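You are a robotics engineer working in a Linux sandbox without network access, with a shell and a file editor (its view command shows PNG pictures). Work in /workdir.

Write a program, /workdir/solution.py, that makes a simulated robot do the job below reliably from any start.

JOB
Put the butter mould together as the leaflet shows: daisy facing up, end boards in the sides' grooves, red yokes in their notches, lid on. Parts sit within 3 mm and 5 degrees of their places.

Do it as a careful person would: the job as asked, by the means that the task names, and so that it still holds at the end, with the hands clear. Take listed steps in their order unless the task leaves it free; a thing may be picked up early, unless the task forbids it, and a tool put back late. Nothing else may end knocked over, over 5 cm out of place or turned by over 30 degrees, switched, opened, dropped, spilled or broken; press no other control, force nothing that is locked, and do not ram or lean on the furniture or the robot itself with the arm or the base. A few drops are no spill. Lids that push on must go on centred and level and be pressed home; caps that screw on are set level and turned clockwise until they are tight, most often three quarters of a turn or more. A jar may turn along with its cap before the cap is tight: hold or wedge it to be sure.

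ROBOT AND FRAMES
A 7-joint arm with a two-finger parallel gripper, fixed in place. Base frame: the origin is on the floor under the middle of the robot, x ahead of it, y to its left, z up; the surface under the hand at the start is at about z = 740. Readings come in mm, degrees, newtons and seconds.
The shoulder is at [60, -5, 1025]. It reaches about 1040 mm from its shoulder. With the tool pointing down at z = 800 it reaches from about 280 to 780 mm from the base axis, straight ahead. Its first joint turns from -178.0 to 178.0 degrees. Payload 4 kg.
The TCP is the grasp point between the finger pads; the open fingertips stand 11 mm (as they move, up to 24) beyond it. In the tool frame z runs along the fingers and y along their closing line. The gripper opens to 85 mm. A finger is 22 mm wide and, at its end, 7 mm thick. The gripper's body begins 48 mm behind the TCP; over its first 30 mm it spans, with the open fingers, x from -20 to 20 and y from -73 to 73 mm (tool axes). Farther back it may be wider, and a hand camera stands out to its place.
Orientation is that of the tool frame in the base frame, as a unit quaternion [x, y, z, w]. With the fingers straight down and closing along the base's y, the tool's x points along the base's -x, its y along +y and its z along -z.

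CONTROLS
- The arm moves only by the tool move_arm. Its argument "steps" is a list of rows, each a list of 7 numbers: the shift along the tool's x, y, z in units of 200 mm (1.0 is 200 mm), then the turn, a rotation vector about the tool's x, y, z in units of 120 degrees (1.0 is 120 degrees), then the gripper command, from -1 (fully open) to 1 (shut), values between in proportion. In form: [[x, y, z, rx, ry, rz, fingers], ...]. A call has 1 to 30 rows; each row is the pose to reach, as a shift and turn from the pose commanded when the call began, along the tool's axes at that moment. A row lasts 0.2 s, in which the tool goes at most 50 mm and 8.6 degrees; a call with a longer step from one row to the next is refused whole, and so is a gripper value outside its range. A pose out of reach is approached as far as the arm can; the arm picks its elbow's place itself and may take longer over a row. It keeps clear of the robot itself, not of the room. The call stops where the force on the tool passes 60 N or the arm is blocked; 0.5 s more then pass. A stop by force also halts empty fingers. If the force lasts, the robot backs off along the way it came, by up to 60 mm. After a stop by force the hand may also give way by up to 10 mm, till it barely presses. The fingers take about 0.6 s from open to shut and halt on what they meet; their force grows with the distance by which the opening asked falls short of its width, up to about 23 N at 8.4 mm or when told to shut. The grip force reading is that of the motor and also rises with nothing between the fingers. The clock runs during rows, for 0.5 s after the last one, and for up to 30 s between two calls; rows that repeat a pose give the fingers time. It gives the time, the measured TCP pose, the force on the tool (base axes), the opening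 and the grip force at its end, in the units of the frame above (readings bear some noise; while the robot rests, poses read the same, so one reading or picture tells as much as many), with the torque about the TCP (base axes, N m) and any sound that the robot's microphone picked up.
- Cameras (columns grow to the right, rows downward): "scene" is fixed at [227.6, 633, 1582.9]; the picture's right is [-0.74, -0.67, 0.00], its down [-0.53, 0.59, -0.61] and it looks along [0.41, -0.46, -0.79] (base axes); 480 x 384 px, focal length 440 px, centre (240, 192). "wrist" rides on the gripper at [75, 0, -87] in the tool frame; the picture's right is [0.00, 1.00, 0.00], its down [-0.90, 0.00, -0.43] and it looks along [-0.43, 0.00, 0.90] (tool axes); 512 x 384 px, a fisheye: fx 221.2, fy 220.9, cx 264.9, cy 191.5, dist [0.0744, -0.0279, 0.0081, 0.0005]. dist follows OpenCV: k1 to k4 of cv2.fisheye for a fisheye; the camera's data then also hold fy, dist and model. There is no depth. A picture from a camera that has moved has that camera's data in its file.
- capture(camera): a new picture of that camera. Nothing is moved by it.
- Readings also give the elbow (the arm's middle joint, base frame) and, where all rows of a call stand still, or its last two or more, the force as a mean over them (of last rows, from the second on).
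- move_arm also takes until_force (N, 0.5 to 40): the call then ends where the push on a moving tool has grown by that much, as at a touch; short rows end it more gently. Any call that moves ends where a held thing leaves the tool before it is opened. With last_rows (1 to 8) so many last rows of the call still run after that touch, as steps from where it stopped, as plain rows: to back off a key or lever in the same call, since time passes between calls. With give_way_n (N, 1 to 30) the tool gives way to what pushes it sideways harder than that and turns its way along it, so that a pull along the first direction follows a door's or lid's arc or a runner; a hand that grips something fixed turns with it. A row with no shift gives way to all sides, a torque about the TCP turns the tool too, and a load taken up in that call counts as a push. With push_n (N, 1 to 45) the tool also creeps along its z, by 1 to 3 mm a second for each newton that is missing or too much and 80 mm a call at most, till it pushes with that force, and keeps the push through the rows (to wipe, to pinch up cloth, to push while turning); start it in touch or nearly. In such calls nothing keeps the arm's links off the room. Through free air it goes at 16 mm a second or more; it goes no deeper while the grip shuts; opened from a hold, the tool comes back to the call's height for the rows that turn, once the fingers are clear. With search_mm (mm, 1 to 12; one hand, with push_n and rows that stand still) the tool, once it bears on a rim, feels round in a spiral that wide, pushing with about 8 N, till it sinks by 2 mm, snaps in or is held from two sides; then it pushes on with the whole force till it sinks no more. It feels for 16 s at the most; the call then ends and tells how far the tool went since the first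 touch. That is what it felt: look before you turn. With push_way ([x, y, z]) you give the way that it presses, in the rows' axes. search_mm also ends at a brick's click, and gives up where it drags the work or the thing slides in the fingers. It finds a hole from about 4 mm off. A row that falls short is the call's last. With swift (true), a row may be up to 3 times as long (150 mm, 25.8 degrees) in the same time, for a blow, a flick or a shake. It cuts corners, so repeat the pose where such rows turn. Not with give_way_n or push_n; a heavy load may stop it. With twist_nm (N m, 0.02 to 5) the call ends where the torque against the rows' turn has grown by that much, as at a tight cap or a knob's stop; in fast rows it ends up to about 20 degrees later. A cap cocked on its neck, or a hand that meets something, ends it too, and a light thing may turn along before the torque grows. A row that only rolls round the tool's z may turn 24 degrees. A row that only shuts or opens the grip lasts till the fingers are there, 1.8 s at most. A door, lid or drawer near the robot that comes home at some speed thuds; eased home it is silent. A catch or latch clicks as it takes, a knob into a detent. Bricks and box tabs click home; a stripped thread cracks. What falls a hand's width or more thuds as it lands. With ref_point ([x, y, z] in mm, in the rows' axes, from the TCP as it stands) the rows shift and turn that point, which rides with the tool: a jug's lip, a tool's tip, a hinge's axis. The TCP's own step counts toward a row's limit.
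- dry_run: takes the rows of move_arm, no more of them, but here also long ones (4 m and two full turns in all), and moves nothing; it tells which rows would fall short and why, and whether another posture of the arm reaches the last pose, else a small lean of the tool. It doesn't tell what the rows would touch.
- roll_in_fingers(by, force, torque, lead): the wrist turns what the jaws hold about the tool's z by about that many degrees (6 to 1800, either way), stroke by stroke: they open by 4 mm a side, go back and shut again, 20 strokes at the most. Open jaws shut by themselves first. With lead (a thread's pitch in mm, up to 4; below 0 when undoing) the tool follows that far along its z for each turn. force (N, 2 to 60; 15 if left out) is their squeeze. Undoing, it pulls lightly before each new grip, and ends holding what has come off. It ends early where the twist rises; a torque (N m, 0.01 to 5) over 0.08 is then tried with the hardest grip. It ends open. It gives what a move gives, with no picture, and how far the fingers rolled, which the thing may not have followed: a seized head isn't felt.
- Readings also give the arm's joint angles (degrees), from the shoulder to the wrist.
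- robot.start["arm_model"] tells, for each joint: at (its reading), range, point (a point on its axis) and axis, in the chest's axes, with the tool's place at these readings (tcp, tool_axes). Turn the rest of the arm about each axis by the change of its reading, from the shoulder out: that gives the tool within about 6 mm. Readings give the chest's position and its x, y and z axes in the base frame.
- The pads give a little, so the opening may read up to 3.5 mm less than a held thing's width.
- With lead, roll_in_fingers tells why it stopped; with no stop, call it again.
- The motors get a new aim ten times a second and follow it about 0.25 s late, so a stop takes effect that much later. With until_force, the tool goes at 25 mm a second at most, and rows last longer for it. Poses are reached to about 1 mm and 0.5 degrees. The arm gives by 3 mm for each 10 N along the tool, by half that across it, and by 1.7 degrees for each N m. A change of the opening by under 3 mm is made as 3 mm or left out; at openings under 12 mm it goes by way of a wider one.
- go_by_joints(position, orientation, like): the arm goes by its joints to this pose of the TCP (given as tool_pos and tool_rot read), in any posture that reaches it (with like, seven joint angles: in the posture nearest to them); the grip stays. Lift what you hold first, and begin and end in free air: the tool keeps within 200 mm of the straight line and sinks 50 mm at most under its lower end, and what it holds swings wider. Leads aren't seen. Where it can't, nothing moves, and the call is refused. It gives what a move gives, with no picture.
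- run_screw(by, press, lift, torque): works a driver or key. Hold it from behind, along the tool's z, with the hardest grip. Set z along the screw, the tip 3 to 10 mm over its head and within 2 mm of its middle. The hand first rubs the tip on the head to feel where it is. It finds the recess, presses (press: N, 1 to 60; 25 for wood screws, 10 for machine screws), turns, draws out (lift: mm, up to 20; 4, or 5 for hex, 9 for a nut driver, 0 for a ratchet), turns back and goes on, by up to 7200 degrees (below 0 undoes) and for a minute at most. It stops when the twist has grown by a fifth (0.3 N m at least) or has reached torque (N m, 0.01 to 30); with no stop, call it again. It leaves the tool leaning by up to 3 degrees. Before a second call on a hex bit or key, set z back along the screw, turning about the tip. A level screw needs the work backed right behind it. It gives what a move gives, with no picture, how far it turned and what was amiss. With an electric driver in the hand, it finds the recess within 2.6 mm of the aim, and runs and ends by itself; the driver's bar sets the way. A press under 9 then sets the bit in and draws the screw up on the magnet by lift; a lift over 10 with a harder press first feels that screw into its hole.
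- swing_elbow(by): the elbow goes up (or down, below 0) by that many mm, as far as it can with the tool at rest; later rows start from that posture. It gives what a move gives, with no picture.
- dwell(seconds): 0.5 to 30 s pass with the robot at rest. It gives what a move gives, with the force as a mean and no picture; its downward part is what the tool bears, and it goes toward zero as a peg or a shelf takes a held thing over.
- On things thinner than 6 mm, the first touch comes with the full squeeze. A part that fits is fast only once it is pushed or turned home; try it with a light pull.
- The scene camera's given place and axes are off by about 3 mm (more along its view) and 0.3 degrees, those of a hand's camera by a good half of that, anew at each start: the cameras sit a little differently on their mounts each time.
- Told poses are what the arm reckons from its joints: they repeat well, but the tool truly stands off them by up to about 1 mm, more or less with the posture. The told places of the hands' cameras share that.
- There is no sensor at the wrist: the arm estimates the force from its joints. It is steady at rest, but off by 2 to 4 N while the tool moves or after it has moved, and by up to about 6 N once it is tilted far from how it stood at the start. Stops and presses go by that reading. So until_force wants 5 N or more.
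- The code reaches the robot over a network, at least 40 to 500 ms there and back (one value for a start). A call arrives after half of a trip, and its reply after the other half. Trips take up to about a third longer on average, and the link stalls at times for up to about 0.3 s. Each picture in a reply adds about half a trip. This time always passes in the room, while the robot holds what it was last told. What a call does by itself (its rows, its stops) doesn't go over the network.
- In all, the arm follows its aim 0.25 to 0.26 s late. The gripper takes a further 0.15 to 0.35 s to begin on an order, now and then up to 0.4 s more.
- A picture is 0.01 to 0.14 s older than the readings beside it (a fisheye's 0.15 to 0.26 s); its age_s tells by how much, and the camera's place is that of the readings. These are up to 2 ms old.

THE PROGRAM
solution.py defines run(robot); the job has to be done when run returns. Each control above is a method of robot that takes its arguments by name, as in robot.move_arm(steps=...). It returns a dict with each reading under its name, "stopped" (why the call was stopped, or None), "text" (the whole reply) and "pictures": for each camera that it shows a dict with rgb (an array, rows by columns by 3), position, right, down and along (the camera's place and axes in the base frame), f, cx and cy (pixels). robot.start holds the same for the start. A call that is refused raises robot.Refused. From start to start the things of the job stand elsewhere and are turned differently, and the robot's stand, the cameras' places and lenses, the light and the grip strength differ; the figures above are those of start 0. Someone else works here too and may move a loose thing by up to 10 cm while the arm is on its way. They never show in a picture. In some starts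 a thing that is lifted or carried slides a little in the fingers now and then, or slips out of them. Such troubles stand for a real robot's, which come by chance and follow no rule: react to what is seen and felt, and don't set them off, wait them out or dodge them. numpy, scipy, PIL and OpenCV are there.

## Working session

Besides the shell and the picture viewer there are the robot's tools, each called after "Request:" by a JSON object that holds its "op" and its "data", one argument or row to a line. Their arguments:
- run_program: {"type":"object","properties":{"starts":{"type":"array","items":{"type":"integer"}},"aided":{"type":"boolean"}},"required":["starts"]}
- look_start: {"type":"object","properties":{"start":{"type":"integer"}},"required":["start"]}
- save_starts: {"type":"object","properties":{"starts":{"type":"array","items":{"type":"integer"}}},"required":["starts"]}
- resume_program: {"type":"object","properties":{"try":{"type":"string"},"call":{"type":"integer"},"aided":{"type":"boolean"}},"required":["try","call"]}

Start 0 reads:
t: 0.0
tool_pos: [498.1, -217.5, 1017.9]
tool_rot: [-0.001, 1.0, 0.0, 0.0]
wrist_force: [0.0, 0.0, 0.0]
torque: [0.0, 0.0, 0.0]
gripper_width: 85.3
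grasp_force: 0.1
joint angles: [-3.0, 28.6, 38.8, 79.1, -17.8, 78.4, -138.1]
elbow: [264.0, -17.1, 1392.2]
chest position: [0.1, -0.0, 1024.9]
chest axes: [[1.0, 0.0004, 0.0], [-0.0004, 1.0, 0.0], [0.0, 0.0, 1.0]]
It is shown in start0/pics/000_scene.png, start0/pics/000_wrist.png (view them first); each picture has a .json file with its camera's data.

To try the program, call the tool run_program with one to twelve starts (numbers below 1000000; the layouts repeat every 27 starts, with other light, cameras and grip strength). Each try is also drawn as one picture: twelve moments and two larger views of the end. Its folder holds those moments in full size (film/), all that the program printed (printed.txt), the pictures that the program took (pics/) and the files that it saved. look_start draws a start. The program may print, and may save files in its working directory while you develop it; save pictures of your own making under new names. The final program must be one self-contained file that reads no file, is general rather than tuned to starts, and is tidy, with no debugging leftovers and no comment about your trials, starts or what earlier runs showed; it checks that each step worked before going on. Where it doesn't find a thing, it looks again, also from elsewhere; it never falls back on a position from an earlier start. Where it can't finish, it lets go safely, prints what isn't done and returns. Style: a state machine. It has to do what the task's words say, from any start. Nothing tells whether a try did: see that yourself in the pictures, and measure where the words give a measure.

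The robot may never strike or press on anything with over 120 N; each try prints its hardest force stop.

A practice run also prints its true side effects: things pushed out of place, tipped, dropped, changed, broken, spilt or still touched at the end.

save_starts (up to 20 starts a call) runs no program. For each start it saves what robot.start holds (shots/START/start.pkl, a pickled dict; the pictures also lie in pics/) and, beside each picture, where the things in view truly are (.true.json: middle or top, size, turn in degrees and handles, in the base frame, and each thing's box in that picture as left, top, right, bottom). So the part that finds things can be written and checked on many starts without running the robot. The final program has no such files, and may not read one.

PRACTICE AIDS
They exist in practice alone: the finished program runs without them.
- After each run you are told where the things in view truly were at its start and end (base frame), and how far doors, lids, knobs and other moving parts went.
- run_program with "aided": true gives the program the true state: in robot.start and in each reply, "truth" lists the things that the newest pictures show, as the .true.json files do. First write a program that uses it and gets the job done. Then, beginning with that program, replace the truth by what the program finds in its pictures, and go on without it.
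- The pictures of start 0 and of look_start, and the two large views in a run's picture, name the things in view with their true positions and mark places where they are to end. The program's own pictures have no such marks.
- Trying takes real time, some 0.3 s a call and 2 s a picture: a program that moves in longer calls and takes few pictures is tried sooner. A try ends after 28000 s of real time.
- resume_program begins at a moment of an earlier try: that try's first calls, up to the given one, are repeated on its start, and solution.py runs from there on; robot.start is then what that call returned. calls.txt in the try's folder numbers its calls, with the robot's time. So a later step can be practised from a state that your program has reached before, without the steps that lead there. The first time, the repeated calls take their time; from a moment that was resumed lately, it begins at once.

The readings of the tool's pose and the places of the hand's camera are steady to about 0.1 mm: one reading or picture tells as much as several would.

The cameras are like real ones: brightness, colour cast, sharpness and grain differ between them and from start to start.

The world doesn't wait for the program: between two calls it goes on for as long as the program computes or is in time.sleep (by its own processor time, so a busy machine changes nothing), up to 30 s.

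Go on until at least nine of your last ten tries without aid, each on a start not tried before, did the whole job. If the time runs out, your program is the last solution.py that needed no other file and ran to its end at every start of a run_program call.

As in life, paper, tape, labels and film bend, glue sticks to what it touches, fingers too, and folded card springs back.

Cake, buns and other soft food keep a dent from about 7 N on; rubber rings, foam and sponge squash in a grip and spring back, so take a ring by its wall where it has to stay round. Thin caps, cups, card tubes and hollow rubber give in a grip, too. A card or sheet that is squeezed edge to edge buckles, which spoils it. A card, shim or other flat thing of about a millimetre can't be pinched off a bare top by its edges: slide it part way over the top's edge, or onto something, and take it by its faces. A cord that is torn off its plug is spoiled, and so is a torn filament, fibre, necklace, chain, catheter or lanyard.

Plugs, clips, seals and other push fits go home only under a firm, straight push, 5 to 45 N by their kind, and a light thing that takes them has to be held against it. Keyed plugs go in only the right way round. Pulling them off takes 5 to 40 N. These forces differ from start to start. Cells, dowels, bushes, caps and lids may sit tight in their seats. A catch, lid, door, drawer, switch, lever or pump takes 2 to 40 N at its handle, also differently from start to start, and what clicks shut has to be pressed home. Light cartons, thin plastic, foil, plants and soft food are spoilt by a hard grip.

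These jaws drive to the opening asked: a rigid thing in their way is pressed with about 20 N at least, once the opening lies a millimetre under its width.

```bash
cd /workdir; ls -laR . | head -50; cat start0/pics/*.json; nproc; free -g; python3 -c "import cv2, numpy, scipy; print(cv2.__version__, numpy.__version__, scipy.__version__)"
```

```text
.:
total 16
drwxr-xr-x  4 agent agent 4096 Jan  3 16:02 .
drwxr-xr-x 22 root  root  4096 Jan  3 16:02 ..
drwxr-xr-x  2 agent agent 4096 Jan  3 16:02 pics
drwxr-xr-x  3 agent agent 4096 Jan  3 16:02 start0

./pics:
total 8
drwxr-xr-x 2 agent agent 4096 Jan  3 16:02 .
drwxr-xr-x 4 agent agent 4096 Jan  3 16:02 ..

./start0:
total 12
drwxr-xr-x 3 agent agent 4096 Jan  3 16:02 .
drwxr-xr-x 4 agent agent 4096 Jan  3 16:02 ..
drwxr-xr-x 2 agent agent 4096 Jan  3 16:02 pics

./start0/pics:
total 544
drwxr-xr-x 2 agent agent   4096 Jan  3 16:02 .
drwxr-xr-x 3 agent agent   4096 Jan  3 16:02 ..
-rw-r--r-- 1 agent agent    194 Jan  1  1970 000_scene.json
-rw-r--r-- 1 agent agent 305077 Jan  1  1970 000_scene.png
-rw-r--r-- 1 agent agent    269 Jan  1  1970 000_wrist.json
-rw-r--r-- 1 agent agent 230399 Jan  1  1970 000_wrist.png
{"position": [227.6, 633.0, 1582.9], "right": [-0.7437, -0.6685, 0.0], "down": [-0.5288, 0.5883, -0.6118], "along": [0.409, -0.455, -0.791], "f": 439.7, "cx": 240.0, "cy": 192.0, "age_s": 0.085}{"position": [424.1, -218.7, 1105.1], "right": [-0.0019, 1.0, 0.0003], "down": [0.9027, 0.0016, 0.4302], "along": [0.4302, 0.001, -0.9027], "f": 221.2, "cx": 264.9, "cy": 191.5, "fy": 220.9, "dist": [0.0744, -0.0279, 0.0081, 0.0005], "model": "fisheye", "age_s": 0.179}2
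               total        used        free      shared  buff/cache   available
Mem:               3           0           3           0           0           3
Swap:              0           0           0
4.12.0 2.3.5 1.16.1
```

View /workdir/start0/pics/000_scene.png

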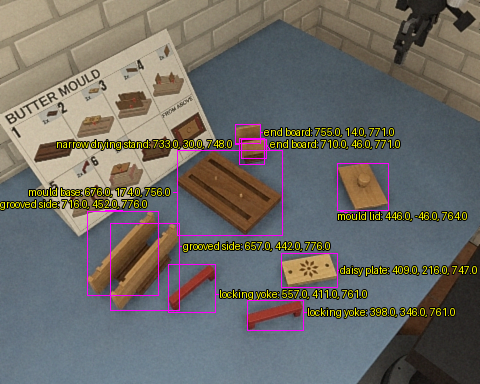

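View /workdir/start0/pics/000_wrist.png

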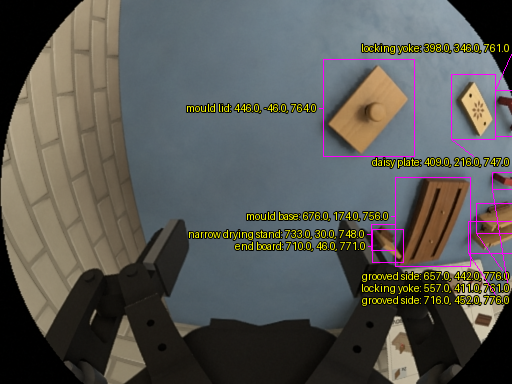

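Request:
{"op": "save_starts", "data": {
  "starts": [0,1,2,3,4,5,6,7,8,9,10,11,12,13]
}}

```text
shots/0: start.pkl, pics/000_scene.true.json, pics/000_wrist.true.json
shots/1: start.pkl, pics/000_scene.true.json, pics/000_wrist.true.json
shots/2: start.pkl, pics/000_scene.true.json, pics/000_wrist.true.json
shots/3: start.pkl, pics/000_scene.true.json, pics/000_wrist.true.json
shots/4: start.pkl, pics/000_scene.true.json, pics/000_wrist.true.json
shots/5: start.pkl, pics/000_scene.true.json, pics/000_wrist.true.json
shots/6: start.pkl, pics/000_scene.true.json, pics/000_wrist.true.json
shots/7: start.pkl, pics/000_scene.true.json, pics/000_wrist.true.json
shots/8: start.pkl, pics/000_scene.true.json, pics/000_wrist.true.json
shots/9: start.pkl, pics/000_scene.true.json, pics/000_wrist.true.json
shots/10: start.pkl, pics/000_scene.true.json, pics/000_wrist.true.json
shots/11: start.pkl, pics/000_scene.true.json, pics/000_wrist.true.json
shots/12: start.pkl, pics/000_scene.true.json, pics/000_wrist.true.json
shots/13: start.pkl, pics/000_scene.true.json, pics/000_wrist.true.json
```

Request:
{"op": "look_start", "data": {
  "start": 1
}}

```text
t: 0.0
tool_pos: [442.4, 124.9, 1045.0]
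tool_rot: [0.0, 1.0, 0.0, 0.0]
wrist_force: [0.0, 0.0, 0.0]
torque: [0.0, 0.0, 0.0]
gripper_width: 85.2
grasp_force: 0.0
joint angles: [-24.8, 24.4, -62.8, 89.8, 22.0, 79.3, 140.0]
elbow: [208.9, -79.0, 1409.9]
chest position: [-0.0, -0.1, 1024.9]
chest axes: [[1.0, 0.0004, 0.0], [-0.0004, 1.0, 0.0], [0.0, 0.0, 1.0]]
pictures: runs/002_start1/pics/000_scene.png, runs/002_start1/pics/000_wrist.png
```

```bash
cd /workdir; ls -R shots/0 runs; cat shots/0/pics/000_scene.true.json; echo; cat shots/0/pics/000_wrist.true.json; python3 -c "
import pickle
d=pickle.load(open('shots/0/start.pkl','rb'))
for k,v in d.items():
    if k=='pictures':
        for c,p in v.items(): print(c,{a:(b if a!='rgb' else b.shape) for a,b in p.items()})
    else: print(k,v)
"
```

```text
runs:
002_start1

runs/002_start1:
pics

runs/002_start1/pics:
000_scene.json
000_scene.png
000_wrist.json
000_wrist.png

shots/0:
pics
start.pkl

shots/0/pics:
000_scene.json
000_scene.png
000_scene.true.json
000_wrist.json
000_wrist.png
000_wrist.true.json
{"time_s": 0.0, "things": [{"name": "mould base", "centre": [676.0, 174.0, 756.0], "size": [220.0, 130.0, 31.0], "yaw": -180.0, "tilt": 0, "foot_top_z": [740.0, 771.0], "box": [177, 150, 282, 235]}, {"name": "daisy plate", "centre": [409.0, 216.0, 747.0], "size": [105.0, 54.0, 14.0], "yaw": -127.0, "tilt": 0, "foot_top_z": [740.0, 754.0], "box": [281, 253, 337, 287]}, {"name": "grooved side", "centre": [657.0, 442.0, 776.0], "size": [190.0, 12.0, 60.0], "yaw": -81.0, "tilt": 0, "foot_top_z": [746.0, 806.0], "box": [110, 223, 179, 310]}, {"name": "end board", "centre": [710.0, 46.0, 771.0], "size": [64.0, 8.0, 51.0], "yaw": -125.0, "tilt": 0, "foot_top_z": [746.0, 797.0], "box": [241, 139, 266, 158]}, {"name": "locking yoke", "centre": [557.0, 411.0, 761.0],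 "size": [108.0, 16.0, 42.0], "yaw": 85.0, "tilt": 0, "foot_top_z": [740.0, 782.0], "box": [168, 264, 215, 312]}, {"name": "grooved side", "centre": [716.0, 452.0, 776.0], "size": [190.0, 12.0, 60.0], "yaw": -81.0, "tilt": 0, "foot_top_z": [746.0, 806.0], "box": [87, 211, 158, 295]}, {"name": "end board", "centre": [755.0, 14.0, 771.0], "size": [64.0, 8.0, 51.0], "yaw": -125.0, "tilt": 0, "foot_top_z": [746.0, 797.0], "box": [235, 124, 260, 143]}, {"name": "locking yoke", "centre": [398.0, 346.0, 761.0], "size": [108.0, 16.0, 42.0], "yaw": 57.0, "tilt": 0, "foot_top_z": [740.0, 782.0], "box": [247, 300, 303, 330]}, {"name": "mould lid", "centre": [446.0, -46.0, 764.0], "size": [128.0, 80.0, 48.0], "yaw": 143.0, "tilt": 0, "foot_top_z": [740.0, 788.0], "box": [337, 163, 388, 210]}, {"name": "narrow drying stand", "centre": [733.0, 30.0, 748.0], "size": [50.0, 95.0, 16.0], "yaw": -125.0, "tilt": 0, "foot_top_z": [740.0, 756.0], "box": [239, 138, 264, 164]}]}
{"time_s": 0.0, "things": [{"name": "mould base", "centre": [676.0, 174.0, 756.0], "size": [220.0, 130.0, 31.0], "yaw": -180.0, "tilt": 0, "foot_top_z": [740.0, 771.0], "box": [395, 177, 470, 266]}, {"name": "daisy plate", "centre": [409.0, 216.0, 747.0], "size": [105.0, 54.0, 14.0], "yaw": -127.0, "tilt": 0, "foot_top_z": [740.0, 754.0], "box": [451, 74, 495, 139]}, {"name": "grooved side", "centre": [657.0, 442.0, 776.0], "size": [190.0, 12.0, 60.0], "yaw": -81.0, "tilt": 0, "foot_top_z": [746.0, 806.0], "box": [476, 203, 529, 233]}, {"name": "end board", "centre": [710.0, 46.0, 771.0], "size": [64.0, 8.0, 51.0], "yaw": -125.0, "tilt": 0, "foot_top_z": [746.0, 797.0], "box": [372, 229, 403, 262]}, {"name": "locking yoke", "centre": [557.0, 411.0, 761.0], "size": [108.0, 16.0, 42.0], "yaw": 85.0, "tilt": 0, "foot_top_z":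 [740.0, 782.0], "box": [492, 172, 523, 189]}, {"name": "grooved side", "centre": [716.0, 452.0, 776.0], "size": [190.0, 12.0, 60.0], "yaw": -81.0, "tilt": 0, "foot_top_z": [746.0, 806.0], "box": [468, 221, 522, 253]}, {"name": "end board", "centre": [755.0, 14.0, 771.0], "size": [64.0, 8.0, 51.0], "yaw": -125.0, "tilt": 0, "foot_top_z": [746.0, 797.0]}, {"name": "locking yoke", "centre": [398.0, 346.0, 761.0], "size": [108.0, 16.0, 42.0], "yaw": 57.0, "tilt": 0, "foot_top_z": [740.0, 782.0], "box": [495, 90, 527, 136]}, {"name": "mould lid", "centre": [446.0, -46.0, 764.0], "size": [128.0, 80.0, 48.0], "yaw": 143.0, "tilt": 0, "foot_top_z": [740.0, 788.0], "box": [323, 59, 414, 156]}, {"name": "narrow drying stand", "centre": [733.0, 30.0, 748.0], "size": [50.0, 95.0, 16.0], "yaw": -125.0, "tilt": 0, "foot_top_z": [740.0, 756.0], "box": [371, 224, 395, 250]}]}stopped None
text t: 0.0
tool_pos: [498.1, -217.5, 1017.9]
tool_rot: [-0.001, 1.0, 0.0, 0.0]
wrist_force: [0.0, 0.0, 0.0]
torque: [0.0, 0.0, 0.0]
gripper_width: 85.3
grasp_force: 0.1
joint angles: [-3.0, 28.6, 38.8, 79.1, -17.8, 78.4, -138.1]
elbow: [264.0, -17.1, 1392.2]
chest position: [0.1, -0.0, 1024.9]
chest axes: [[1.0, 0.0004, 0.0], [-0.0004, 1.0, 0.0], [0.0, 0.0, 1.0]]
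t 0.0
tool_pos [498.1, -217.5, 1017.9]
tool_rot [-0.001, 1.0, 0.0, 0.0]
wrist_force [0.0, 0.0, 0.0]
torque [0.0, 0.0, 0.0]
gripper_width 85.3
grasp_force 0.1
joint angles [-3.0, 28.6, 38.8, 79.1, -17.8, 78.4, -138.1]
elbow [264.0, -17.1, 1392.2]
chest position [0.1, -0.0, 1024.9]
chest axes [[1.0, 0.0004, 0.0], [-0.0004, 1.0, 0.0], [0.0, 0.0, 1.0]]
scene {'position': array([ 227.6,  633. , 1582.9]), 'right': array([-0.7437, -0.6685,  0.    ]), 'down': array([-0.5288,  0.5883, -0.6118]), 'along': array([ 0.409, -0.455, -0.791]), 'f': 439.7, 'cx': 240.0, 'cy': 192.0, 'age_s': 0.085, 'rgb': (384, 480, 3)}
wrist {'position': array([ 424.1, -218.7, 1105.1]), 'right': array([-1.9e-03,  1.0e+00,  3.0e-04]), 'down': array([0.9027, 0.0016, 0.4302]), 'along': array([ 0.4302,  0.001 , -0.9027]), 'f': 221.2, 'cx': 264.9, 'cy': 191.5, 'fy': 220.9, 'dist': array([ 0.0744, -0.0279,  0.0081,  0.0005]), 'model': 'fisheye', 'age_s': 0.179, 'rgb': (384, 512, 3)}
arm_model {'at': [-2.98, 28.6, 38.76, 79.07, -17.82, 78.43, -138.12], 'range': [[-175.0, 175.0], [-126.0, 126.0], [-175.0, 175.0], [2.0, 145.0], [-175.0, 175.0], [-117.0, 117.0], [-175.0, 175.0]], 'point': [[60.0, 0.0, -128.4], [59.7, -5.4, 0.0], [160.0, -17.0, 184.7], [264.3, -17.4, 367.5], [420.2, -148.8, 323.9], [497.7, -217.9, 302.7], [497.9, -217.8, 135.2]], 'axis': [[0.0, 0.0, 1.0], [0.0519, 0.9987, 0.0], [-0.4781, 0.0249, -0.8779], [0.5893, 0.7502, -0.2997], [-0.7301, 0.6534, 0.2002], [0.667, 0.7451, 0.0002], [-0.0004, 0.0001, 1.0]], 'slides': [False, False, False, False, False, False, False], 'tcp': [497.9, -217.8, -6.8], 'tool_axes': [[-1.0, -0.0009, -0.0004], [-0.0009, 1.0, -0.0001], [0.0004, -0.0001, -1.0]]}
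```

View /workdir/runs/002_start1/pics/000_scene.png

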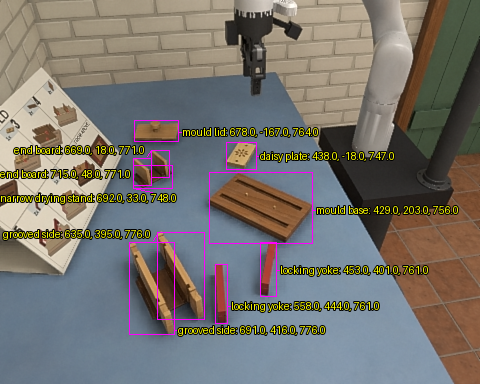

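Request:
{"op": "save_starts", "data": {
  "starts": [14,15,16,17,18,19,20,21,22,23,24,25,26]
}}

```text
shots/14: start.pkl, pics/000_scene.true.json, pics/000_wrist.true.json
shots/15: start.pkl, pics/000_scene.true.json, pics/000_wrist.true.json
shots/16: start.pkl, pics/000_scene.true.json, pics/000_wrist.true.json
shots/17: start.pkl, pics/000_scene.true.json, pics/000_wrist.true.json
shots/18: start.pkl, pics/000_scene.true.json, pics/000_wrist.true.json
shots/19: start.pkl, pics/000_scene.true.json, pics/000_wrist.true.json
shots/20: start.pkl, pics/000_scene.true.json, pics/000_wrist.true.json
shots/21: start.pkl, pics/000_scene.true.json, pics/000_wrist.true.json
shots/22: start.pkl, pics/000_scene.true.json, pics/000_wrist.true.json
shots/23: start.pkl, pics/000_scene.true.json, pics/000_wrist.true.json
shots/24: start.pkl, pics/000_scene.true.json, pics/000_wrist.true.json
shots/25: start.pkl, pics/000_scene.true.json, pics/000_wrist.true.json
shots/26: start.pkl, pics/000_scene.true.json, pics/000_wrist.true.json
```

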